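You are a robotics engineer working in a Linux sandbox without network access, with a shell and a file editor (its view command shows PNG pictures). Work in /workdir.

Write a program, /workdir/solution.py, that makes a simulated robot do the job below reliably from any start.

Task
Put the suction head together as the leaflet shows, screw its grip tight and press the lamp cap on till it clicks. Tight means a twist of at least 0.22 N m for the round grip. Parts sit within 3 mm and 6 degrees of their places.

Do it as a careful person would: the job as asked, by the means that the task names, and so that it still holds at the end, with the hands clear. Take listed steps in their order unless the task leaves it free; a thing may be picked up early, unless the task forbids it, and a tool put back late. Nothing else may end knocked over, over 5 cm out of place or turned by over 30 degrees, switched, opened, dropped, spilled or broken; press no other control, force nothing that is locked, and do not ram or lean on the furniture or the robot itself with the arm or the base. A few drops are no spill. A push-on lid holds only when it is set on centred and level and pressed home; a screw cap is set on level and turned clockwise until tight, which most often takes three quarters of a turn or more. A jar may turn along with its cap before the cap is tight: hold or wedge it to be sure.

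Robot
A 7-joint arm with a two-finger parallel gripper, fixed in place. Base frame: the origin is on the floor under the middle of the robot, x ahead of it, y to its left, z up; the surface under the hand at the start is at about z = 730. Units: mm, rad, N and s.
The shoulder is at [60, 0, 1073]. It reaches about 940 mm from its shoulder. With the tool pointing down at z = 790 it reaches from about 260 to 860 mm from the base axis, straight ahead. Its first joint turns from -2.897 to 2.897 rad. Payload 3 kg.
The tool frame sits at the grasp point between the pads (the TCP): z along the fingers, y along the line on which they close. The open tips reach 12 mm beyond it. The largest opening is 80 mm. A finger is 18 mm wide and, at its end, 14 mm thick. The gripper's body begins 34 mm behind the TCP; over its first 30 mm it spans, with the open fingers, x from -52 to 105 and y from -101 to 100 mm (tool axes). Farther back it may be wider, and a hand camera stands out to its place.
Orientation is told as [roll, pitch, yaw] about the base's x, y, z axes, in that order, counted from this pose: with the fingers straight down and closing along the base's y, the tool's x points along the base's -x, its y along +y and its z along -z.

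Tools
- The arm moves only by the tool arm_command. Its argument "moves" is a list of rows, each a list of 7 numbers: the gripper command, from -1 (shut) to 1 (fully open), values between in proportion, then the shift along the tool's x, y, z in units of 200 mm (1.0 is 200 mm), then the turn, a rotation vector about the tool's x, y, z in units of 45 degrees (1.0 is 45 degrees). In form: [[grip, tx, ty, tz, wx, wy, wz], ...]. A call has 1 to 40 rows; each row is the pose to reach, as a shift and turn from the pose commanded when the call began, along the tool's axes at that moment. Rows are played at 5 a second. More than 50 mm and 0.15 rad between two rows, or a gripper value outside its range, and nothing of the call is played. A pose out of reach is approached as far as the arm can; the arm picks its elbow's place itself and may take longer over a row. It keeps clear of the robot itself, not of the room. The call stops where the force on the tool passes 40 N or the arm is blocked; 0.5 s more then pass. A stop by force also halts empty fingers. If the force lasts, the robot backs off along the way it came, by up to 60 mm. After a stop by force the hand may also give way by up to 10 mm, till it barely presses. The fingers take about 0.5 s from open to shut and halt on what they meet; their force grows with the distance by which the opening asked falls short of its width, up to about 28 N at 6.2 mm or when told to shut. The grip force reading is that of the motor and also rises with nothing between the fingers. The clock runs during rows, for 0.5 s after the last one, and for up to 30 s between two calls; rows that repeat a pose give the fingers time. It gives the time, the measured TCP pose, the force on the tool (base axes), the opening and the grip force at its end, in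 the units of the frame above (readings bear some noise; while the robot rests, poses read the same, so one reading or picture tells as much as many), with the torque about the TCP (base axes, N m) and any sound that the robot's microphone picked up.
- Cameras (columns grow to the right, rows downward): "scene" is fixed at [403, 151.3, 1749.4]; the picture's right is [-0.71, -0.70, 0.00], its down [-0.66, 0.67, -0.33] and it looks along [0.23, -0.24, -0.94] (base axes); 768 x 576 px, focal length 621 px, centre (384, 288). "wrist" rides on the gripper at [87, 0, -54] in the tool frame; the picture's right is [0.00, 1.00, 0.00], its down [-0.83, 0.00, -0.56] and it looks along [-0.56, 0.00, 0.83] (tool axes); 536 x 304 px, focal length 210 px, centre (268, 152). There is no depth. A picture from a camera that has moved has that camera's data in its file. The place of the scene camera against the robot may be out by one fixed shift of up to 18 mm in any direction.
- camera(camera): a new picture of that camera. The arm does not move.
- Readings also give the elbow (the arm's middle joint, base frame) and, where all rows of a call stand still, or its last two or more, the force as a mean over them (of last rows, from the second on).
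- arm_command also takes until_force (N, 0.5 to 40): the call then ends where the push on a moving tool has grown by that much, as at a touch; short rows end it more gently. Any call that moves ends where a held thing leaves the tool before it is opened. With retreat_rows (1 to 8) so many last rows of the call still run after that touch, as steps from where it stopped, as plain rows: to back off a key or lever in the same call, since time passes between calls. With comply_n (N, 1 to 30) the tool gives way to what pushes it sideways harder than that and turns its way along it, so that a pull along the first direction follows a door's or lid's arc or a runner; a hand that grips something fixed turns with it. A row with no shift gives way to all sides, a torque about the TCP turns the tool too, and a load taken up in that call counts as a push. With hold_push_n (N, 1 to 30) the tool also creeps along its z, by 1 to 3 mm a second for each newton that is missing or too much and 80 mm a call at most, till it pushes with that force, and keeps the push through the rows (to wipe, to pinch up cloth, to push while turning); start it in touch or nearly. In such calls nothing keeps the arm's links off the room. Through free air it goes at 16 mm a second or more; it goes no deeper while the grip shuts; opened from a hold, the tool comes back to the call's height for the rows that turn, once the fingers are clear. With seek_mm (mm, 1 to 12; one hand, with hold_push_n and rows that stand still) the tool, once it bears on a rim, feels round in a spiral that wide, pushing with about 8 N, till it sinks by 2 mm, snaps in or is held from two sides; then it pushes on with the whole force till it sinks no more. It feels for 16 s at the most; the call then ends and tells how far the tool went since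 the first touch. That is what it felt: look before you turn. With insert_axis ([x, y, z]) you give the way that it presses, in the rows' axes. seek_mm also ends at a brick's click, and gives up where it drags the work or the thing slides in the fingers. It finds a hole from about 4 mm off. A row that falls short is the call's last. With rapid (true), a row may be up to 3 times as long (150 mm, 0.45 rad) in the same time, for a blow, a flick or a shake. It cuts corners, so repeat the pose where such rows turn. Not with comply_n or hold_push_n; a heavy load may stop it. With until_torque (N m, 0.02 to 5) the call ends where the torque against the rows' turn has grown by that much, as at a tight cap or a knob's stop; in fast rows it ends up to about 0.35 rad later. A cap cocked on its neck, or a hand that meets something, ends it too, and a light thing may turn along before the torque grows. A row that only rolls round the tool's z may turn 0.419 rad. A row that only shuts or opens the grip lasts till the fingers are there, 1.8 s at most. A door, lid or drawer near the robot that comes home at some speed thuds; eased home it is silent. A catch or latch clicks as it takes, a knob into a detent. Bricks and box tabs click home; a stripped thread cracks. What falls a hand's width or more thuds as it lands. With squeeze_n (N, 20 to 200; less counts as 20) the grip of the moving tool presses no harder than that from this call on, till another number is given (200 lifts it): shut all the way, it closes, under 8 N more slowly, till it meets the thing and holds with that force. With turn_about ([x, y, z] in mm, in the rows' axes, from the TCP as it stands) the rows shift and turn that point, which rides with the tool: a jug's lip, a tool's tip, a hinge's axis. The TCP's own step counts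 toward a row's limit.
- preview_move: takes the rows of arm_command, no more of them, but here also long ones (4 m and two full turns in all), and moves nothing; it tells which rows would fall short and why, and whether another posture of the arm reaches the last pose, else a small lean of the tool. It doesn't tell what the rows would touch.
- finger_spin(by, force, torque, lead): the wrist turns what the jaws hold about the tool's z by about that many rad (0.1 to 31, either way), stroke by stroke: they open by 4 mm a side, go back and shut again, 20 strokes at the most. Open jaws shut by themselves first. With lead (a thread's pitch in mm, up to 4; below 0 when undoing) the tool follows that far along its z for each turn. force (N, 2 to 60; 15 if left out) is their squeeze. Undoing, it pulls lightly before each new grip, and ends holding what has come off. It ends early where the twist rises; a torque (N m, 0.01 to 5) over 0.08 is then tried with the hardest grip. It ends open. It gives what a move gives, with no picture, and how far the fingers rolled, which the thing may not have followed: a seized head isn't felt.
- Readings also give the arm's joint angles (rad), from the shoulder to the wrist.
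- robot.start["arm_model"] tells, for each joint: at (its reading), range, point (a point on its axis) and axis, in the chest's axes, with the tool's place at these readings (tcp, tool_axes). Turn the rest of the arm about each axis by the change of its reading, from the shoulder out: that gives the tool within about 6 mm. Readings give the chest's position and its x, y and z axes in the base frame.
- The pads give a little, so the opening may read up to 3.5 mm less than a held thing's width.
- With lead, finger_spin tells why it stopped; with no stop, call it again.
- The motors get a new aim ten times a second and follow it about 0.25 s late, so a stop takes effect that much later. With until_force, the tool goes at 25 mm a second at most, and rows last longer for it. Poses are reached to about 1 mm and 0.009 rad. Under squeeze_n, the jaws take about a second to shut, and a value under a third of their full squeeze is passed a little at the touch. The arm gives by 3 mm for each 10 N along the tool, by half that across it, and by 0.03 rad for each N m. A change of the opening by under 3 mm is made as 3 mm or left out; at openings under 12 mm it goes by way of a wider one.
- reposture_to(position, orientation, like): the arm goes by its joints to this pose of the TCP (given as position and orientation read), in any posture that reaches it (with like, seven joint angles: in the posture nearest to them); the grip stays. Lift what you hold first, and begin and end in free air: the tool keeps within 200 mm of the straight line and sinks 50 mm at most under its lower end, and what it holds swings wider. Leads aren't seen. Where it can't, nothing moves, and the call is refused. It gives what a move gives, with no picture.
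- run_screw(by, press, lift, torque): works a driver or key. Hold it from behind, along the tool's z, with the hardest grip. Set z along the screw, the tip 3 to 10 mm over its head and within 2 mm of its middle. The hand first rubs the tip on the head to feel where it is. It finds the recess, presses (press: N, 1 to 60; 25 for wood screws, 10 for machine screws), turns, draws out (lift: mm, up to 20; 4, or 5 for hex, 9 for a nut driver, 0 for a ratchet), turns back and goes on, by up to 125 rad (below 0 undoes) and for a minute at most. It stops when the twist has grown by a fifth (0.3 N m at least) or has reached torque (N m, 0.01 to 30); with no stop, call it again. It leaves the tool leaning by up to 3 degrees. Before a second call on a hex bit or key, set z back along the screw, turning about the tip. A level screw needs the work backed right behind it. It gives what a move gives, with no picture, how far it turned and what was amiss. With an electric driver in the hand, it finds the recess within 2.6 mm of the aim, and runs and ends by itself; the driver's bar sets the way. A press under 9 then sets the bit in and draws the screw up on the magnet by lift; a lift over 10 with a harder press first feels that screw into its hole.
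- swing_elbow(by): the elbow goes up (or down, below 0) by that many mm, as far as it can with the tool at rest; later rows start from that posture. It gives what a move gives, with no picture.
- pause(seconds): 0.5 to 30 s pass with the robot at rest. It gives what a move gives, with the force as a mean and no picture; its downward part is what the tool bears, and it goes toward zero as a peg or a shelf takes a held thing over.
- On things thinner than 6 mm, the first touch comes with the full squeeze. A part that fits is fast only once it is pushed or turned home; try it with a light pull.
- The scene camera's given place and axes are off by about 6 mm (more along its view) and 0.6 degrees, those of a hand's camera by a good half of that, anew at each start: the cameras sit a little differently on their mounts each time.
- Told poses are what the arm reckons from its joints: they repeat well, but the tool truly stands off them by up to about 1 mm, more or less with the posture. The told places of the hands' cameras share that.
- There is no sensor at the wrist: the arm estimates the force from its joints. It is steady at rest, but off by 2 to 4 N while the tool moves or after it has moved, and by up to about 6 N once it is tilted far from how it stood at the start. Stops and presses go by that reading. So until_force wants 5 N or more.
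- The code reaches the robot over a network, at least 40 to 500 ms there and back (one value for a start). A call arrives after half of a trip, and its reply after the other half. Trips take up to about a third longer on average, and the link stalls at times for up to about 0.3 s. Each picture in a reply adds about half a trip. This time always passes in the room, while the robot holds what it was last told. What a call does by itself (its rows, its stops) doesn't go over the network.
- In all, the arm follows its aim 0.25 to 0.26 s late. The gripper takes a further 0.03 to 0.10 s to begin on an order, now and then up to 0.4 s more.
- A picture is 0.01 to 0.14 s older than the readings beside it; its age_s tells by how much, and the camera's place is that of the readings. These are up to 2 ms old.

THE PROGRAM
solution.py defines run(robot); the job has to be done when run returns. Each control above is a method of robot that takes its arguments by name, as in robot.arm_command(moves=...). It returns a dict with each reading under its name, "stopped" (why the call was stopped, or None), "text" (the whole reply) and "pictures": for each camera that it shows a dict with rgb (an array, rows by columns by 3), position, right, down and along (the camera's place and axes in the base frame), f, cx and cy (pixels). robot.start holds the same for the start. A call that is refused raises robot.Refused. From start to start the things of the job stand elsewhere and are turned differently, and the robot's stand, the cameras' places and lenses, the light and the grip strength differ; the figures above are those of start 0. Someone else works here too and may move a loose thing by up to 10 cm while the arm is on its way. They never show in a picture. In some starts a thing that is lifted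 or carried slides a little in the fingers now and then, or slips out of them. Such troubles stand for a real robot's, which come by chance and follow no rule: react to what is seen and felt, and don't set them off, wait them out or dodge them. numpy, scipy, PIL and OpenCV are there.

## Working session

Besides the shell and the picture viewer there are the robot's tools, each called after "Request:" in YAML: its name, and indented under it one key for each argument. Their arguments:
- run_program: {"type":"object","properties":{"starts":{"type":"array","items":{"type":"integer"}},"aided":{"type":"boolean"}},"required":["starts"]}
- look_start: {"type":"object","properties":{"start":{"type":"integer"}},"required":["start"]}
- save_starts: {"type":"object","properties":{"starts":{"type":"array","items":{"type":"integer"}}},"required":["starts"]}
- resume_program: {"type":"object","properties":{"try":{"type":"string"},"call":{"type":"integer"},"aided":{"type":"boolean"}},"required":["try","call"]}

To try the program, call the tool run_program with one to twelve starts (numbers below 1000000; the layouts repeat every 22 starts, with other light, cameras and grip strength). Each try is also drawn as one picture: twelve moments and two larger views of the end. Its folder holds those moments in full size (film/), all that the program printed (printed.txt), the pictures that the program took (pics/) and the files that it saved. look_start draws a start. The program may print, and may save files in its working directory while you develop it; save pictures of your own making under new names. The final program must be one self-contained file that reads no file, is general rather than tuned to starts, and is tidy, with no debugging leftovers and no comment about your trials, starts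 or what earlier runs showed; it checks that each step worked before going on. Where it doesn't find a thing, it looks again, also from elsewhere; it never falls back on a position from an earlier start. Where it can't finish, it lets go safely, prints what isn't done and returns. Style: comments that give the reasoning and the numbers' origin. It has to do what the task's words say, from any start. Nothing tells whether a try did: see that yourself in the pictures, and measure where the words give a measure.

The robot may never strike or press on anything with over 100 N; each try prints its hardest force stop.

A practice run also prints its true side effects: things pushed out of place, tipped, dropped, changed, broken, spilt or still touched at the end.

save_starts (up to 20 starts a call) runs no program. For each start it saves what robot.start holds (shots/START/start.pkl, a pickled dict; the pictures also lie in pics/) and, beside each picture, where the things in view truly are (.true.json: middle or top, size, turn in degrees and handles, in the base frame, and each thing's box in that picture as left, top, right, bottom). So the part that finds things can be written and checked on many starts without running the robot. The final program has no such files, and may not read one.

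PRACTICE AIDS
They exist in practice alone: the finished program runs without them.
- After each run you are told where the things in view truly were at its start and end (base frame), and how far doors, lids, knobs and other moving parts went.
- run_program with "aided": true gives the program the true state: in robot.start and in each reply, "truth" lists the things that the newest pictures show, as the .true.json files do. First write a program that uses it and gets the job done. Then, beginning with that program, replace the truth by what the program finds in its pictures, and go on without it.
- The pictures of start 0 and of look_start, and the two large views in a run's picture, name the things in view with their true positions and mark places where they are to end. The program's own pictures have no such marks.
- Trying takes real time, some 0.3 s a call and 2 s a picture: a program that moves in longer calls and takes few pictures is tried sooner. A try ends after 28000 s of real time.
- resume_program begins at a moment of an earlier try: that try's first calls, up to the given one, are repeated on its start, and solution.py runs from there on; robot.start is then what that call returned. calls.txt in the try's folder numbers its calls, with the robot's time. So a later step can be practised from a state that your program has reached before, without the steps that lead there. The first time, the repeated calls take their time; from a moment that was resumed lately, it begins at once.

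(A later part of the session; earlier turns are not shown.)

```bash
cd /workdir; cat src/70_shop.py src/80_job.py src/95_dev.py; cat dev/build.sh dev/load.py
```

```text
# ----------------------------------------------------------------------------------------------
# Keeping track of the things on the bench, and moving the hand over them
# ----------------------------------------------------------------------------------------------

class Station:
    def __init__(self, robot):
        self.arm = Arm(robot)
        self.mount, self.gain = np.eye(4), 1.0  # the hand camera's errors of place and colour
        self.bench = self.chassis = None
        self.loose, self.built = [], {}         # parts on the bench; parts in place, by their step
        self.held = None                        # the part in the jaws, posed in the tool frame

    # What is where

    def things(self, *but):
        return [thing for thing in [*self.bench.fixtures, self.chassis, *self.built.values(), *self.loose]
                if not any(thing is other for other in but)]

    def room(self, *but):
        return Room(self.bench, self.things(*but))

    def carried(self, tool=None):
        """The held part in the base frame, as a list of one or none."""
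        tool = self.arm.pose if tool is None else tool
        return [self.held.at(tool @ self.held.frame)] if self.held else []

    def missing(self):
        have = [thing.kind for thing in [*self.loose, *self.built.values(), *self.carried()]]
        return [kind for kind, (count, _) in KIT.items() for _ in range(count - have.count(kind))]

    # Moving

    def free_height(self, tool):
        """The TCP's height at which the hand and its load pass 14 mm over all but the leaflet."""
        ceiling = max(thing.top for thing in self.things() if thing.kind != 'leaflet') + 14
        lowest = min(thing.bottom for thing in [Thing(hand(80), tool), *self.carried(tool)])
        return tool[2, 3] + ceiling - lowest

    def route(self, goal):
        """Straight up, across and straight down; by way of the chassis if the leaflet is between."""
        start = self.arm.aim
        if norm((goal - start)[:2]) < 0.5:
            return [goal]
        height = max(self.free_height(tool) for tool in [start, *self.arm.path(start, [goal], 200)])
        stops = [at_height(tool, max(height, tool[2, 3])) for tool in (start, goal)]
        leaflets = [thing for thing in self.bench.fixtures if thing.kind == 'leaflet']
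        if leaflets:
            room = Room(self.bench, leaflets)
            if min(room.gap(tool, 80) for tool in self.arm.path(stops[0], stops[1:], 40)) < 8:
                middle = self.bench.frame[:3, 3] * [1, 1, 0] + height * UP
                stops[1:1] = [pose(middle, tool[:3, :3]) for tool in stops]
        return stops + [goal]

    def travel(self, goal):
        self.arm.go(*self.route(goal))

    def can_travel(self, *goals):
        return self.arm.reaches(*self.route(goals[0]), *goals[1:])

    # Looking

    def view(self):
        picture = self.arm.picture('wrist')
        jaws = Thing(fingers(max(self.arm.width, 0)), self.arm.pose)
        return View(picture, self.mount, jaws, self.gain)

    def look_at(self, point, distance, yaw, tilt=0.0, part=None):
        """A picture of a point from about that side, or from the nearest side that shows it."""
        others = self.things(part)
        spots = apply(part.frame, part.shape.corners) if part else point[None]
        options = []
        for turn, tip in itertools.product(range(-150, 151, 25), (15, 0, -15, -30)):
            axes = tool_turn(yaw + rad(turn), tilt + rad(tip))
            tool = pose(point - axes @ (EYE + distance * GAZE), axes)
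            gaze = axes @ GAZE
            tool = shifted(tool, gaze / gaze[2] * max(self.free_height(tool) - tool[2, 3], 0))
            if within_reach(tool):
                options.append((abs(turn) / 40 + abs(tip) / 12, tool))
        options = [(cost + 8 * hidden(apply(tool, EYE), spots, others).mean() * bool(part), tool)
                   for cost, tool in options]
        room = self.room()
        for _, tool in sorted(options, key=lambda option: option[0])[:25]:
            if room.gap(tool, 80) > 10 and self.can_travel(tool):
                self.travel(tool)
                return self.view()
        raise Trouble('there is no place in reach from which to look')

    def set_up(self):
        """Finds the board, then the chassis and the hand camera's errors, then the parts."""
        picture = self.arm.robot.start['pictures']['scene']
        for side in (1, -1, 0):                 # if the arm hides the board, it steps aside
            frame = find_board(picture)
            if frame is not None:
                break
            self.arm.go(pose([300, 300 * side, 1050], tool_turn(side * 0.9)))
            picture = self.arm.picture('scene')
        else:
            raise Trouble('the board is not to be seen')
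        yaw = heading(frame) + np.pi / 2
        for attempt in range(3):
            self.bench, self.chassis = Bench(frame), Thing(SHAPES['chassis'], frame, 'chassis')
            self.arm.set_jaws(Arm.FULL)
            deck, more = apply(frame, DECK * UP), 20 * attempt
            # The three sides tell the camera's error, which turns with the hand, from the chassis's.
            views = [self.look_at(deck, distance + more, yaw + rad(turn), rad(tilt)) for distance, turn, tilt
                     in ((310, 0, 20), (215, 0, 30), (220, -75, 0), (220, 75, 0))]
            balance = white_balance(views[0].image)
            self.gain = self.gain * balance
            for view in views:
                view.image *= balance
            self.mount = calibrate(self.chassis, views)
            dbg('mount', self.mount, 'chassis', self.chassis, [agreement(self.chassis, [view], []) for view in views])
            if min(agreement(self.chassis, [view], []) for view in views) > 0.55:
                self.bench = Bench(self.chassis.frame)
                return self.survey(views)
        raise Trouble('the chassis is not to be seen')

    def survey(self, views=()):
        """Looks over the whole bench, then from other places as long as a part is missing."""
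        self.arm.set_jaws(Arm.FULL)
        views, yaw = list(views), heading(self.bench.frame) + np.pi / 2
        tours = [[(-330, -110, 0), (-330, 110, 0), (0, 110, 0), (330, 110, 0), (330, -130, 0), (0, -160, 0)],
                 [(-180, -200, 50), (-380, 0, 60), (-240, 200, 30), (200, 140, -30), (400, 0, -60), (200, -220, -50)],
                 [(-130, 0, -90), (-300, 100, -70), (0, 40, 180), (300, 100, 90), (130, 0, 90), (0, -250, 0)]]
        for tour in tours:
            views += [self.look_at(apply(self.bench.frame, [u, v, 0]), 310, yaw + rad(turn), rad(15))
                      for u, v, turn in tour]
            if len(self.bench.fixtures) == len(FIXTURES):
                self.bench.add_leaflet(views)
            self.review(views)
            if not self.missing():
                break

    def review(self, views, wanted=None):
        """Checks the loose parts that the views show well; finds anew those that are not there.

        The wanted part is always found anew. Returns the parts that were found.
        """
        gone = [wanted] if wanted else []
        for part in self.loose:
            others = self.things(part)
            clear = [view for view in views if view.shows_well(part, others)]
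            if part is not wanted and clear:
                seen = fit_edges(part, clear, others, (2, 2, 0.3, 0, 0, 2), wide=4)
                if agreement(seen, clear, others) < 0.35:
                    dbg('  gone', part, agreement(seen, clear, others))
                    gone.append(part)
        self.loose = [part for part in self.loose if not any(part is other for other in gone)]
        evidence, found = Evidence(views, self.things()), []
        for kind in self.missing():
            hints = [part.frame for part in gone if part.kind == kind]
            hints += [self.bench.frame @ pose(slot) for slot in PANEL_SLOTS if kind == 'panel']
            part = find(kind, evidence, self.bench, hints=hints)
            if part:
                evidence.explain(part)
                found.append(part)
        self.loose += found
        dbg_views('review', views if len(views) < 4 else [], found, self.things())
        return found

    def locate(self, kind):
        """The nearest loose part of a kind, with its pose from two close pictures just taken."""
        self.arm.set_jaws(Arm.FULL)
        for attempt in range(5):
            if kind in self.missing():
                self.survey()
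            parts = [part for part in self.loose if part.kind == kind]
            if not parts:
                continue
            # Upright parts first: each one gone leaves more room for turning the others.
            part = min(parts, key=lambda p: norm(p.middle - self.chassis.middle) + 999 * lean(p.frame))
            yaw = azimuth(part.middle) + rad(40) * attempt
            views = [self.look_at(part.middle, 170 + part.shape.reach / 2, yaw + rad(turn), part=part)
                     for turn in (-35, 45)]
            for seen in self.review(views, part):
                if seen.kind == kind and norm(seen.middle - part.middle) < 25:
                    return seen
        raise Trouble(f'no {kind} is to be found')

    def check_chassis(self, view):
        """The jig is loose on the board, so it is measured again and what it bears goes with it."""
        others = self.things(self.chassis) + self.carried()
        seen = fit_edges(self.chassis, [view], others, (0.7, 0.7, 0.4, 0, 0, 0.3))
        if agreement(seen, [view], others) < 0.55:
            shoved = fit_edges(self.chassis, [view], others, (5, 5, 0.4, 0, 0, 2), wide=14)
            seen = max(seen, shoved, key=lambda thing: agreement(thing, [view], others))
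        dbg('  chassis', inverse(self.bench.frame) @ seen.frame, agreement(seen, [view], others))
        if agreement(seen, [view], others) > 0.35:
            for part in self.built.values():
                part.frame = seen.frame @ inverse(self.chassis.frame) @ part.frame
            self.chassis.frame = seen.frame


# ----------------------------------------------------------------------------------------------
# The job
# ----------------------------------------------------------------------------------------------

class Assembler(Station):

    # Taking a part

    def take(self, part, grasp, opening):
        """Grips the part and lifts it. False if it has been moved since it was last seen."""
        tool, others = part.frame @ grasp.in_part, self.things(part)
        self.arm.opening = opening
        self.travel(self.above(part, tool))
        view = self.view()
        flat = angle_between(part.frame[:3, 2], self.bench.resting(part).frame[:3, 2]) < rad(4)
        seen = fit_edges(part, [view], others, (1, 1, 0.3, *[0 if flat else 1] * 2, 0.7), wide=4)
        dbg('  before grip', seen.middle - part.middle, agreement(seen, [view], others))
        dbg_views('above', [view], [seen], others)
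        if agreement(seen, [view], others) < 0.35 or norm(seen.middle - part.middle) > 3:
            return False
        part.frame = seen.frame
        tool = part.frame @ grasp.in_part
        self.arm.arrive(at_height(tool, self.arm.aim[2, 3]))
        if self.arm.slide(tool[:3, 3] - self.arm.pose[:3, 3], until_force=8):
            raise Trouble(f'the hand touched something on its way down to the {part.kind}')
        self.arm.arrive(tool)
        self.arm.set_jaws(0)
        dbg('  width', self.arm.width, grasp.width, self.arm.reply['grasp_force'], self.arm.force)
        if not -4.5 < self.arm.width - grasp.width < 2:
            raise Trouble(f'the jaws closed to {self.arm.width:.0f} mm on the {part.kind}')
        self.loose = [other for other in self.loose if other is not part]
        self.held = part.at(inverse(self.arm.pose) @ part.frame)
        self.square_up()
        self.measure_held(self.view())
        self.arm.go(at_height(self.arm.aim, self.free_height(self.arm.aim)), step=25)
        self.measure_held(self.view())
        return True

    @staticmethod
    def above(part, tool):
        """The pose straight over a grasp at which the finger tips are 10 mm above the part."""
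        return shifted(tool, (part.top + 10 - Thing(fingers(40), tool).bottom) * UP)

    def square_up(self):
        """Flat pads centre a part between them and turn its faces or its axis square to them."""
        turn = self.held.frame[:3, :3]
        closing = turn[1] * ([1, 1, 0] if self.held.shape.round else np.abs(turn[1]) > 0.7)
        frame = nudged(self.held.frame, np.r_[0, 0, 0, swing(turn @ closing, [0, 1, 0])], np.zeros(3))
        self.held.frame = shifted(frame, [0, -frame[1, 3], 0])

    def measure_held(self, view):
        """Finds the part in the jaws, where it may have slid or swivelled about the pads."""
        tool, part = self.arm.pose, self.carried()[0]
        fit = functools.partial(fit_edges, views=[view], others=[], axes=tool[:3, :3], pivot=tool[:3, 3])
        seen = fit(part, slack=(0.5, 0.3, 0.3, 0.2, 0.7, 0.2))
        slid = fit(fit(part, slack=(4, 0, 5, 0, 7, 0), wide=16), slack=(1, 0.3, 1, 0.2, 2, 0.2))
        dbg('  held', inverse(self.held.frame) @ inverse(tool) @ seen.frame, agreement(seen, [view], []), 'slid', inverse(self.held.frame) @ inverse(tool) @ slid.frame, agreement(slid, [view], []), self.arm.width)
        if agreement(slid, [view], []) > agreement(seen, [view], []) + 0.06:
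            seen = slid
        dbg_views('held', [view], [seen], [])
        if agreement(seen, [view], []) < 0.3:
            raise Trouble(f'the {part.kind} does not sit in the jaws as it should')
        self.held.frame = inverse(tool) @ seen.frame

    def let_go(self):
        """Opens, rises clear, and returns the part as it was left."""
        part, self.held = self.carried()[0], None
        self.arm.set_jaws(self.arm.width + RELEASE + 1)
        rise = max(part.top + 12 - Thing(fingers(40), self.arm.pose).bottom, 0)
        self.arm.slide(rise * UP, step=15)
        return part

    # Fitting a part

    def seat(self, step):
        """Where the step's part belongs: in the chassis, or on the axis of the part that takes it."""
        place = self.chassis.frame @ pose([step.x, 0, step.home])
        for other, host in self.built.items():
            if other.kind == step.host:
                spot = apply(host.frame, [step.x - other.x, 0, step.mouth - other.home])
                place[:2, 3] = spot[:2]
        return place

    def seatings(self, step, in_part, width, room):
        """Clear ways to seat a part, as (cost, tool, short): let go that far short, it slides home."""
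        for short in (0, 2, 4) if step.kind == 'mount' else (0,):
            ways = set_downs(step.kind, shifted(self.seat(step), short * UP), in_part, width, room)
            if ways:
                return [(cost + short, tool, short) for cost, tool in ways]
        return []

    def fetch(self, step):
        """Takes up a part for the step in a grasp from which it can be fitted."""
        for _ in range(6):
            part = self.locate(step.kind)
            room, known = self.room(part), {}

            def onward(grasp):
                key = (round(grasp.pitch, 2), grasp.width, *np.round(inverse(grasp.in_part)[:3, 3], 1))
                if key not in known:
                    known[key] = abs(grasp.pitch) < rad(27) and self.seatings(step, grasp.in_part, grasp.width, room)
                return known[key][0][0] if known[key] else None

            for grasp, opening in itertools.islice(best_grasps(part, room, onward), 12):
                tool = part.frame @ grasp.in_part
                if self.can_travel(self.above(part, tool), tool):
                    break
            else:
                raise Trouble(f'the {step.kind} cannot be reached')
            dbg(' grasp', part, 'pitch', np.degrees(grasp.pitch), 'at', grasp.in_part[:3, 3], 'opening', opening, 'yaw', np.degrees(split_turn(tool)[1]))
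            if self.take(part, grasp, opening):
                return
        raise Trouble(f'the {step.kind} keeps being moved')

    def line_up(self, step):
        """Brings the held part upright to just over its seat, by pictures that show them both."""
        ways = self.seatings(step, inverse(self.held.frame), self.arm.width, self.room())
        rise = (step.mouth - step.home + 5) * UP
        for _, tool, short in ways[:6]:
            if self.can_travel(shifted(tool, rise), tool):
                break
        else:
            raise Trouble(f'the {step.kind} cannot be seated as it is held')
        dbg(' seating yaw', np.degrees(split_turn(tool)[1]), 'short', short, 'gap', self.room().gap(tool, self.arm.width + RELEASE))
        spin = pose(turn=(inverse(self.seat(step)) @ tool @ self.held.frame)[:3, :3])
        self.travel(shifted(tool, rise + 10 * UP))
        for _ in range(4):
            view = self.view()
            self.measure_held(view)
            self.check_chassis(view)
            dbg_views('hover', [view], [self.chassis, *self.built.values(), *self.carried()], self.things() + self.carried())
            goal = shifted(self.seat(step) @ spin, rise) @ inverse(self.held.frame)
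            miss = norm((self.carried(goal)[0].frame - self.carried()[0].frame)[:3, 3])
            self.arm.arrive(goal)
            if miss < 1.5:
                break
        return short

    def height_left(self, step):
        return self.carried()[0].frame[2, 3] - self.seat(step)[2, 3]

    def lower(self, step, short):
        """Lowers the part to its seat, and feels for the way in if it lands on the rim."""
        stop = self.arm.slide((short - self.height_left(step) - 3 * (not short)) * UP, until_force=7)
        dbg('  lowered', stop, 'left', self.height_left(step), 'off', (inverse(self.seat(step)) @ self.carried()[0].frame)[:2, 3], self.arm.force, self.arm.reply.get('sound'))
        if self.height_left(step) > short + 4:
            down = self.arm.aim[:3, :3].T @ -UP
            self.arm.play([self.arm.aim] * 3, hold_push_n=9, seek_mm=3, insert_axis=[float(v) for v in down])
            self.arm.aim = self.arm.pose.copy()
            dbg('  seek', self.arm.reply['text'][:400], 'left', self.height_left(step), 'off', (inverse(self.seat(step)) @ self.carried()[0].frame)[:2, 3])

    def check_seated(self, step, part):
        others = self.things()
        view = self.view()
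        part = part.at(shifted(part.frame, (self.seat(step)[2, 3] - part.frame[2, 3]) * UP))
        self.built[step] = part
        self.check_chassis(view)
        seen = fit_edges(part, [view], others, (0.7, 0.7, 3, 1, 1, 0.5), wide=8)
        dbg('  seated', inverse(self.seat(step)) @ seen.frame, agreement(seen, [view], others))
        dbg_views('seated', [view], [seen], others)
        self.built[step] = seen

    def fit_part(self, step):
        self.fetch(step)
        short = self.line_up(step)
        self.lower(step, short)
        if step.kind == 'grip':
            for _ in range(3):
                reply = self.arm.read(self.arm.robot.finger_spin(by=25, force=20, torque=0.35, lead=1.25))
                self.arm.aim = self.arm.pose.copy()
                dbg('  spin', reply['text'], 'left', self.height_left(step))
                if reply['stopped']:
                    break
        if step.kind == 'cap':
            stop = self.arm.slide(-12 * UP, until_force=26)
            dbg('  press', self.arm.reply['text'], 'left', self.height_left(step))
        self.check_seated(step, self.let_go())


def run(robot):
    job = Assembler(robot)
    dbg_start(job)
    job.set_up()
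    for step in STEPS:
        dbg('STEP', step.kind, step.x)
        job.fit_part(step)
    job.arm.go(at_height(job.arm.aim, 950))


import time, traceback, os
_D = dict(job=None, t0=time.time(), n=0, tiles=[])
def _fmt(a):
    if isinstance(a, Thing):
        return f'{a.kind}@{np.round(a.middle, 1).tolist()}/{np.degrees(lean(a.frame)):.0f}'
    if isinstance(a, np.ndarray) and a.shape == (4, 4):
        return f'{np.round(a[:3, 3], 2).tolist()}r{np.round(np.degrees(rotvec(level(a) if 0 else a)), 1).tolist()}'
    if isinstance(a, (np.ndarray, list, tuple)):
        try: return str(np.round(np.array(a, float), 2).tolist()).replace(' ', '')
        except Exception: return str(a)
    if isinstance(a, (float, np.floating)): return f'{a:.2f}'
    return str(a)
def dbg(*a):
    j = _D['job']
    with open('log.txt' if j else '/tmp/log.txt', 'a') as f:
        f.write(f"{j.arm.reply['t'] if j else 0:.0f} " + ' '.join(_fmt(x).replace(', ', ',') for x in a) + '\n')
def dbg_start(job):
    _D['job'] = job
def dbg_views(tag, views, things, others):
    for v in views:
        if not things or not _D['job']: continue
        im = cv2.resize(np.clip(v.image * 1.4, 0, 255).astype(np.uint8)[..., ::-1], None, fx=2, fy=2, interpolation=cv2.INTER_CUBIC)
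        for t in things:
            m = EdgeMatch(v, t, [o for o in others if o is not t and norm(o.middle - t.middle) > 3], 1.5)
            for u, w in zip(v.project(m.points), m.weights(1.2)):
                cv2.circle(im, (int((u[0] + .5) * 2), int((u[1] + .5) * 2)), 1, (0, 255, 255) if w > .3 else (0, 0, 255), -1)
        im = np.ascontiguousarray(im[::-1, ::-1]); _D['n'] += 1
        name = f"o{_D['n']:03d}_{tag}_{things[-1].kind}"
        cv2.putText(im, f"{name} t={_D['job'].arm.reply['t']:.0f}", (300, 590), 0, .8, (255, 255, 0), 2)
        cv2.imwrite(name + '.jpg', im, [1, 88])
_run = run
def run(robot):
    try:
        _run(robot)
    except Exception:
        dbg('CRASH', traceback.format_exc()); print(traceback.format_exc()[-300:])
    dbg('END real', time.time() - _D['t0'])
cd /workdir; cat src/[0-9]*.py > solution.py; python3 -c "import ast;ast.parse(open('solution.py').read())"; python3 -m pyflakes solution.py 2>/dev/null | head
import glob as _g
for f in sorted(_g.glob('/workdir/src/[0-9]*.py'))+['/workdir/dev/common.py']: exec(compile(open(f).read(),f,'exec'))
```

```bash
cd /workdir; sh dev/build.sh
```

```text
(no output)
```

Request:
run_program:
  starts: [0]

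```text
start 0: the program ran to its end; ended at 198 s after 148 calls; force stops 0; side effects: vac motor is still touched; picture: runs/007_start0/film.png
truly, at the start (base frame, mm): dust cup middle [535.0, 56.0, 759.0], turned 57.0 degrees; filter cartridge middle [681.0, 282.0, 765.0], turned 26.0 degrees; motor mount middle [584.0, 136.0, 752.0], turned 156.0 degrees; fan motor middle [812.0, 268.0, 766.0], turned 143.0 degrees; impeller middle [609.0, 329.0, 744.0], turned 69.0 degrees; battery cell middle [560.0, -88.0, 770.0], turned -90.0 degrees; battery cell middle [547.0, -213.0, 770.0], turned 21.0 degrees; battery cell middle [551.0, -363.0, 770.0], turned 33.0 degrees; battery cell middle [584.0, -321.0, 770.0], turned 39.0 degrees; battery cell middle [635.0, -443.0, 770.0], turned -173.0 degrees; contact bar middle [519.0, -265.0, 744.0], turned 176.0 degrees; end panel middle [752.0, 220.0, 780.0], turned -90.0 degrees; end panel middle [752.0, 160.0, 780.0], turned -90.0 degrees; head cover middle [765.0, -70.0, 775.0], turned -90.0 degrees; round grip middle [716.0, -300.0, 764.0], turned -122.0 degrees; lamp cap middle [507.0, -117.0, 744.0], turned 15.0 degrees
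truly, at the end (base frame, mm): dust cup middle [637.0, 37.0, 773.0], turned 84.0 degrees; filter cartridge middle [681.0, 282.0, 765.0], turned 26.0 degrees; motor mount middle [638.0, -9.0, 766.0], turned -170.0 degrees; fan motor middle [645.0, 3.0, 808.0], turned 19.0 degrees; impeller middle [609.0, 329.0, 744.0], turned 69.0 degrees; battery cell middle [547.0, -213.0, 770.0], turned 21.0 degrees; battery cell middle [551.0, -363.0, 770.0], turned 33.0 degrees; battery cell middle [584.0, -321.0, 770.0], turned 39.0 degrees; battery cell middle [635.0, -443.0, 770.0], turned -173.0 degrees; contact bar middle [519.0, -265.0, 744.0], turned 176.0 degrees; end panel middle [752.0, 220.0, 780.0], turned -90.0 degrees; end panel middle [752.0, 160.0, 780.0], turned -90.0 degrees; head cover middle [765.0, -70.0, 775.0], turned -90.0 degrees; round grip middle [716.0, -300.0, 764.0], turned -122.0 degrees; suction head chassis middle [638.0, -51.0, 793.0], turned -90.0 degrees; suction head kit board middle [660.0, -50.0, 742.0], turned -90.0 degrees
 = self.line_up(step)
  File "solution.py", line 1426, in line_up
    self.arm.arrive(goal)
    ~~~~~~~~~~~~~~~^^^^^^
  File "solution.py", line 204, in arrive
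    self.go(goal)
    ~~~~~~~^^^^^^
  File "solution.py", line 192, in go
    raise Trouble(stopped)
<run_path>.Trouble: the arm fell short
```

```bash
cd /workdir/runs/007_start0; cat log.txt | cut -c1-260; ls | head -60; cat calls.txt | tail -15 | cut -c1-300
```

```text
0 board [674.0,-48.0] [832.0,316.0] 90.00
16 mount [-0.15,-1.48,-1.28]r[0.2,0.0,0.0] chassis chassis@[640.6,-50.8,793.0]/0 [0.83,0.92,0.89,0.91]
37    ways cover [[0.0,2874.0],[0.0,2873.0],[0.0,2123.0],[0.0,2120.0],[180.0,2097.0],[180.0,2082.0],[90.0,1665.0],[90.0,1330.0]]
37   find cover cover@[765.4,-70.6,775.8]/0 47991.01 0.67
37    ways panel [[0.0,527.0],[0.0,527.0],[0.0,524.0],[0.0,524.0],[180.0,477.0],[180.0,474.0],[90.0,311.0],[90.0,308.0],[90.0,213.0],[90.0,209.0]]
37   find panel panel@[753.0,158.5,780.7]/0 9203.64 0.61
37    ways panel [[0.0,311.0],[0.0,311.0],[0.0,310.0],[0.0,310.0],[180.0,284.0],[180.0,284.0]]
37   find panel panel@[753.0,218.6,780.7]/0 4377.04 0.67
37    ways cup [[0.0,577.0],[0.0,576.0],[180.0,433.0],[90.0,276.0],[90.0,269.0]]
37   find cup cup@[536.0,55.7,758.8]/0 7246.99 0.72
37    ways mount [[0.0,401.0],[0.0,398.0],[180.0,299.0],[90.0,199.0],[90.0,190.0]]
37   find mount mount@[585.1,135.4,752.1]/0 4703.15 0.68
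37    ways impeller [[0.0,236.0],[0.0,236.0],[180.0,163.0]]
37   find impeller impeller@[609.9,327.9,744.6]/0 2193.16 0.68
37    ways bar [[0.0,489.0],[0.0,488.0]]
37   find bar bar@[519.3,-265.9,744.6]/0 3156.09 0.78
37    ways cell [[0.0,199.0],[0.0,194.0],[180.0,160.0]]
37   find cell cell@[583.8,-322.2,770.8]/0 2116.64 0.55
37    ways cell [[0.0,265.0],[0.0,260.0],[180.0,185.0]]
37   find cell cell@[560.6,-88.7,770.6]/0 2047.95 0.64
37    ways cell [[0.0,129.0],[0.0,127.0],[180.0,99.0]]
37   find cell cell@[550.5,-364.1,770.5]/0 1198.79 0.64
37    ways cell [[0.0,157.0],[0.0,155.0],[180.0,120.0]]
37   find cell cell@[547.0,-214.3,770.6]/0 1182.53 0.65
37    ways cell [[0.0,114.0],[0.0,113.0],[180.0,85.0]]
37   find cell cell@[635.9,-443.9,770.5]/0 1011.35 0.64
37    ways cap [[0.0,126.0],[0.0,125.0],[180.0,115.0],[90.0,79.0],[90.0,78.0]]
37   find cap cap@[507.3,-117.5,744.4]/0 1034.91 0.76
37    ways grip [[0.0,380.0]]
37   find grip grip@[716.3,-301.2,764.0]/0 4078.10 0.61
37    ways filter [[0.0,225.0],[0.0,225.0],[180.0,188.0]]
37   find filter filter@[681.9,280.8,765.8]/0 2723.14 0.67
37    ways motor [[0.0,88.0],[0.0,85.0],[90.0,11.0],[180.0,8.0],[90.0,-2.0]]
37   find motor motor@[813.3,266.7,766.1]/0 472.49 0.67
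37 STEP mount -41.00
70    ways mount [[0.0,270.0],[0.0,268.0],[180.0,195.0],[90.0,123.0],[90.0,121.0]]
70   find mount mount@[584.7,135.1,752.1]/0 2684.43 0.84
70  grasp mount@[584.7,135.1,752.1]/0 pitch 7.50 at [0.0,0.0,32.5] opening 56 yaw 40.11
77   before grip [0.06,-0.21,-0.49] 0.80
88   width 37.10 38 27.80 [0.9,0.6,0.0]
88   held [-0.72,-0.45,0.06]r[-0.4,-0.2,-0.0] 0.41 slid [-4.02,6.8,5.76]r[2.6,1.4,0.0] 0.46 37.10
90   held [-0.26,-1.43,-0.4]r[-0.6,0.0,0.0] 0.73 slid [0.23,-2.13,-0.72]r[-1.2,-0.5,-0.0] 0.73 37.10
90  seating yaw 74.88 short 0 gap 2.55
93   held [-0.48,1.08,-0.24]r[1.4,0.8,0.0] 0.56 slid [-0.47,1.16,-0.19]r[0.1,0.2,-0.0] 0.65 37.10
93   chassis [0.19,-0.03,0.01]r[-0.0,-0.0,0.0] 0.82
97   held [0.37,-0.02,0.15]r[-0.1,-0.0,-0.0] 0.61 slid [0.28,0.1,0.29]r[-0.1,-0.0,-0.0] 0.61 37.10
97   chassis [0.28,-0.16,0.03]r[0.0,0.0,-0.0] 0.80
102   lowered stopped in row 1: the force on the tool changed by as much as was asked; the commanded pose now lies on the row's line,as far along as the tool got left 16.01 off [0.89,0.17] [-0.1,2.8,0.3] None
110   seek t: 109.8
position: [638.3,-10.0,784.8]
orientation: [-0.003,0.138,1.335]
force: [-0.8,0.3,0.9]
mean force: [0.42,1.2,6.84]
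ft_torque: [0.22,-0.04,0.01]
grip_width: 36.9
grasp_force: 27.9
joint angles: [-0.017,0.579,0.014,2.061,-0.278,0.546,-1.1]
elbow: [301.9,-3.1,1292.1]
joints allow a turn about the tool's z of: [4.014,-2.967]
the tool went since the first touch: [-1.8,-1.0, left -0.98 off [0.3,-0.98]
112   chassis [0.8,-1.18,-0.6]r[-0.0,-0.0,0.1] 0.57
112   seated [0.28,-0.02,0.25]r[0.0,0.6,-133.3] 0.84
112 STEP cup -87.00
122    ways cup [[0.0,368.0],[0.0,366.0],[180.0,272.0],[90.0,153.0],[90.0,148.0]]
122   find cup cup@[535.9,55.0,758.9]/0 4400.07 0.80
122  grasp cup@[535.9,55.0,758.9]/0 pitch 0.00 at [0.0,0.0,36.5] opening 60 yaw 33.19
126   before grip [0.4,0.05,-0.31] 0.61
137   width 41.40 42 28.10 [-0.2,2.1,0.2]
137   held [-0.49,-0.24,-0.28]r[-0.1,-0.0,0.0] 0.37 slid [-2.24,-4.02,-2.01]r[0.6,-0.4,0.0] 0.43 41.40
139   held [-0.35,-0.01,-0.1]r[-0.1,-0.0,-0.0] 0.34 slid [-3.11,-5.27,-2.35]r[-0.7,0.7,0.0] 0.40 41.40
139  seating yaw 59.65 short 0 gap 6.48
142   held [0.17,-0.09,0.2]r[0.3,-0.2,0.0] 0.29 slid [2.89,5.65,2.66]r[0.5,-0.2,0.0] 0.62 41.40
142   chassis [0.85,-1.92,-0.21]r[-0.0,-0.0,0.3] 0.71
146   held [-0.19,0.12,-0.2]r[-0.1,0.1,-0.0] 0.65 slid [-0.29,0.05,-0.77]r[0.3,-0.2,-0.0] 0.71 41.40
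146   chassis [0.97,-2.09,-0.01]r[-0.0,-0.0,0.3] 0.76
150   held [-0.51,0.27,0.11]r[0.1,-0.1,0.0] 0.70 slid [-0.43,0.35,0.63]r[-0.1,0.2,0.0] 0.64 41.40
150   chassis [1.11,-1.67,0.0]r[-0.0,-0.0,0.3] 0.76
156   lowered stopped in row 2: the force on the tool changed by as much as was asked; the commanded pose now lies on the row's line,as far along as the tool got left -1.14 off [-0.8,-0.1] [0.9,1.3,1.7] None
158   chassis [1.19,-2.0,0.05]r[-0.0,-0.0,0.3] 0.75
158   seated [-0.67,-0.11,-1.07]r[-0.3,0.5,-90.1] 0.83
158 STEP motor -41.00
167    ways motor [[0.0,124.0],[0.0,124.0],[90.0,34.0],[180.0,25.0],[90.0,-4.0]]
167   find motor motor@[812.8,267.0,765.8]/0 1393.51 0.55
167  grasp motor@[812.8,267.0,765.8]/0 pitch 7.50 at [0.0,0.0,40.5] opening 48 yaw 193.27
174   before grip [0.01,-0.25,-0.27] 0.51
186   width 29.20 30 27.90 [1.8,1.7,-0.8]
186   held [0.42,-0.32,0.13]r[-0.1,0.1,-0.0] 0.33 slid [0.13,-1.59,0.49]r[-0.9,0.2,-0.0] 0.40 29.20
188   held [0.12,0.01,-0.01]r[0.0,0.0,0.0] 0.47 slid [0.47,1.35,2.67]r[-0.7,0.3,-0.0] 0.52 29.20
188  seating yaw 74.82 short 0 gap 2.18
193   held [0.2,0.06,0.02]r[0.1,-0.0,0.0] 0.21 slid [2.9,10.72,3.93]r[5.4,-1.5,0.0] 0.41 29.00
193   chassis [0.9,-1.74,-0.09]r[-0.0,-0.0,0.3] 0.85
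197   held [-0.11,0.45,0.07]r[0.4,-0.1,0.0] 0.19 slid [2.89,10.29,7.33]r[3.2,-1.0,-0.0] 0.39 29.00
197   chassis [0.86,-1.69,-0.05]r[-0.0,-0.0,0.4] 0.80
198 CRASH Traceback (most recent call last):
  File "solution.py",line 1515,in run
    _run(robot)
    ~~~~^^^^^^^
  File "solution.py",line 1478,in run
    job.fit_part(step)
    ~~~~~~~~~~~~^^^^^^
  File "solution.py",line 1457,in fit_part
    short = self.line_up(step)
  File "solution.py",line 1426,in line_up
    self.arm.arrive(goal)
    ~~~~~~~~~~~~~~~^^^^^^
  File "solution.py",line 204,in arrive
    self.go(goal)
    ~~~~~~~^^^^^^
  File "solution.py",line 192,in go
    raise Trouble(stopped)
<run_path>.Trouble: the arm fell short

198 END real 271.79
calls.txt
film
film.png
log.txt
o001_review_mount.jpg
o002_review_mount.jpg
o003_above_mount.jpg
o004_held_mount.jpg
o005_held_mount.jpg
o006_held_mount.jpg
o007_hover_mount.jpg
o008_held_mount.jpg
o009_hover_mount.jpg
o010_seated_mount.jpg
o011_review_cup.jpg
o012_review_cup.jpg
o013_above_cup.jpg
o014_held_cup.jpg
o015_held_cup.jpg
o016_held_cup.jpg
o017_hover_cup.jpg
o018_held_cup.jpg
o019_hover_cup.jpg
o020_held_cup.jpg
o021_hover_cup.jpg
o022_seated_cup.jpg
o023_review_motor.jpg
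o024_review_motor.jpg
o025_above_motor.jpg
o026_held_motor.jpg
o027_held_motor.jpg
o028_held_motor.jpg
o029_hover_motor.jpg
o030_held_motor.jpg
o031_hover_motor.jpg
pics
printed.txt
solution.py
134 183.6 s arm_command
135 184.6 s arm_command
136 185.7 s arm_command
137 185.8 s camera
138 187.8 s arm_command
139 187.9 s camera
140 188.0 s preview_move
141 193.0 s arm_command
142 193.0 s camera
143 194.1 s arm_command
144 195.1 s arm_command
145 196.1 s arm_command
146 197.0 s arm_command
147 197.1 s camera
148 198.2 s arm_command
```

View /workdir/runs/007_start0/film.png

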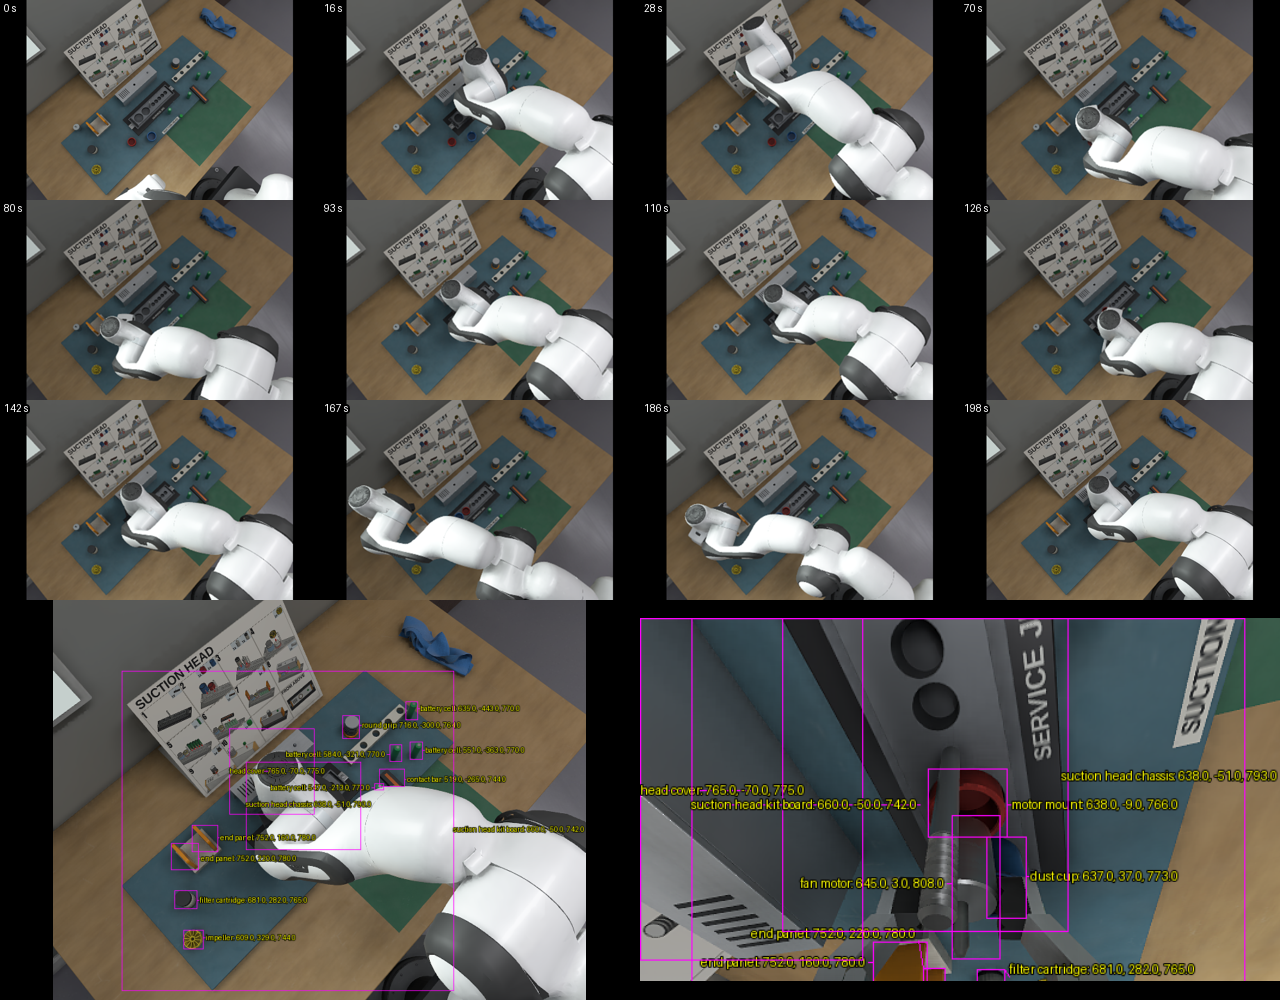

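```bash
cd /workdir; cat dev/mont.py; cat dev/common.py
```

```text
import pickle,sys,numpy as np,cv2
log=pickle.load(open(sys.argv[1],'rb'))
sel=sys.argv[3:]
sc=float(sys.argv[2])
ims=[]
for i,c in enumerate(log):
    if c['tag'] in sel or str(i) in sel:
        im=cv2.resize(np.ascontiguousarray(c['rgb'][::-1,::-1,::-1]),None,fx=sc,fy=sc,interpolation=cv2.INTER_CUBIC)
        cv2.putText(im,f"{i} {c['tag']}",(5,20),0,.6,(0,255,255),2); ims.append(im)
nc=max(1,int(1700//ims[0].shape[1]))
while len(ims)%nc: ims.append(ims[0]*0)
cv2.imwrite('pics/v.png',np.vstack([np.hstack(ims[i:i+nc]) for i in range(0,len(ims),nc)]))
import glob,json,pickle,re,os,time
from PIL import Image
NAMES={'dust cup':'cup','filter cartridge':'filter','motor mount':'mount','fan motor':'motor','impeller':'impeller','battery cell':'cell','contact bar':'bar','end panel':'panel','head cover':'cover','round grip':'grip','lamp cap':'cap'}
NOMINAL=pose([87,0,-54],np.array([[0,1,0],[-.827,0,-.5622],[-.5622,0,.827]]).T)
def load_pics(run):
    out=[]
    for f in sorted(glob.glob(f'{run}/pics/*_wrist.json'))[1:]:
        c={k:(np.array(v) if isinstance(v,list) else v) for k,v in json.load(open(f)).items()}; c['rgb']=np.array(Image.open(f[:-4]+'png').convert('RGB')); out.append(c)
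    return out
def mkview(c,mount=np.eye(4),width=80,gain=1.):
    v=View(c,mount,gain=gain); v.hand=Thing(fingers(width),v.told@inverse(NOMINAL)); return v
def truth(s):
    th={}
    for k in (s%22,s%22+22):
        for cam in ('scene','wrist'):
            f=f'/workdir/shots/{k}/pics/000_{cam}.true.json'
            if os.path.exists(f):
                for t in json.load(open(f))['things']:
                    if t['name'] in NAMES and not any(n==NAMES[t['name']] and norm(np.subtract(c,t['centre']))<5 for n,c in th): th[NAMES[t['name']],tuple(t['centre'])]=t
    return [(k[0],t) for k,t in th.items()]
def true_chassis(s):
    ps=[t for n,t in truth(s) if n=='panel']; R=about(2,rad(ps[0]['yaw'])); m=np.mean([t['centre'] for t in ps],0)
    return pose([*(m+R@[240,-112,0])[:2],738],R)
def draw(view,things,others=(),sc=2,col=(0,255,255)):
    im=cv2.resize(np.clip(view.image*1.4,0,255).astype(np.uint8)[...,::-1],None,fx=sc,fy=sc,interpolation=cv2.INTER_CUBIC)
    for t in things:
        m=EdgeMatch(view,t,[o for o in others if o is not t],1.5)
        for u,w in zip(view.project(m.points),m.weights(1.2)): cv2.circle(im,(int((u[0]+.5)*sc),int((u[1]+.5)*sc)),1 if sc>2 else 0,col if w>.3 else (0,0,255),-1)
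    return im
def tile(ims,nc,f='/workdir/pics/v.png'):
    ims=list(ims)
    while len(ims)%nc: ims.append(ims[0]*0)
    cv2.imwrite(f,np.vstack([np.hstack(ims[i:i+nc]) for i in range(0,len(ims),nc)]))
np.set_printoptions(suppress=True,linewidth=200)

def board_gain(c):
    v=View(c); m=colour_scores(v.image)[COLOUR['board']]>-.5
    return BOARD_RGB/np.median(v.image[m],0)
```

```bash
cd /workdir; cat > dev/ov.py <<'E'
# usage: ov.py RUN n1 n2 ...  [c=x0,y0,x1,y1] [n=cols] [s=scale]
import sys,glob,cv2,numpy as np
run=sys.argv[1]; run=run if '/' in run else glob.glob(f'/workdir/runs/{run}')[0]
crop=None; nc=2; sc=1; ims=[]
for a in sys.argv[2:]:
    if a.startswith('c='): crop=[int(v) for v in a[2:].split(',')]
    elif a.startswith('n='): nc=int(a[2:])
    elif a.startswith('s='): sc=float(a[2:])
for a in sys.argv[2:]:
    if '=' in a: continue
    for f in sorted(glob.glob(f'{run}/o{int(a):03d}_*.jpg') if a.isdigit() else glob.glob(f'{run}/o*{a}*.jpg')):
        im=cv2.imread(f)
        if crop: im=im[crop[1]:crop[3],crop[0]:crop[2]].copy()
        im=cv2.resize(im,None,fx=sc,fy=sc,interpolation=cv2.INTER_AREA if sc<1 else cv2.INTER_CUBIC)
        cv2.putText(im,f.split('/')[-1][:-4],(4,16),0,.5,(255,255,0),1); ims.append(im)
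while len(ims)%nc: ims.append(ims[0]*0)
cv2.imwrite('/workdir/pics/v.png',np.vstack([np.hstack(ims[i:i+nc]) for i in range(0,len(ims),nc)]))
E
python3 dev/ov.py 007_start0 4 5 6 8 14 15 16 18 26 27 28 30 c=336,240,736,608 n=4
```

```text
(no output)
```

View /workdir/pics/v.png

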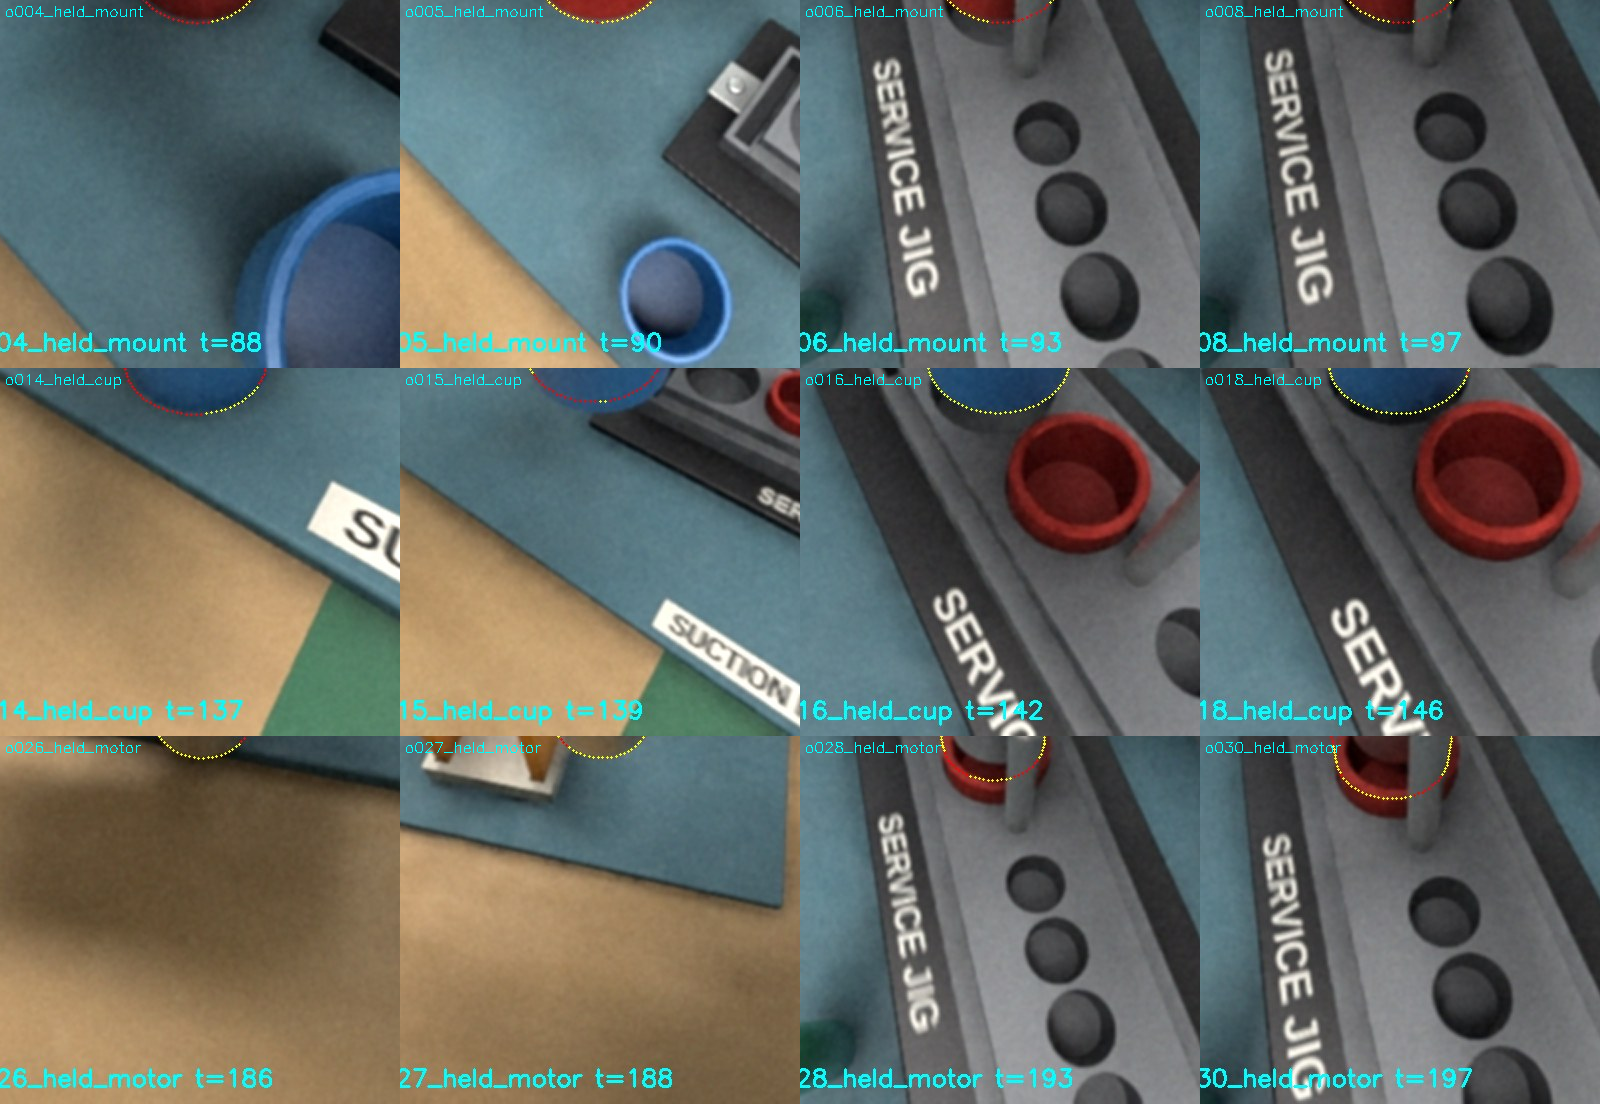

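```bash
cd /workdir; python3 dev/ov.py 007_start0 4 5 6 8 14 15 16 18 26 27 28 30 c=336,0,736,320 n=4
```

```text
(no output)
```

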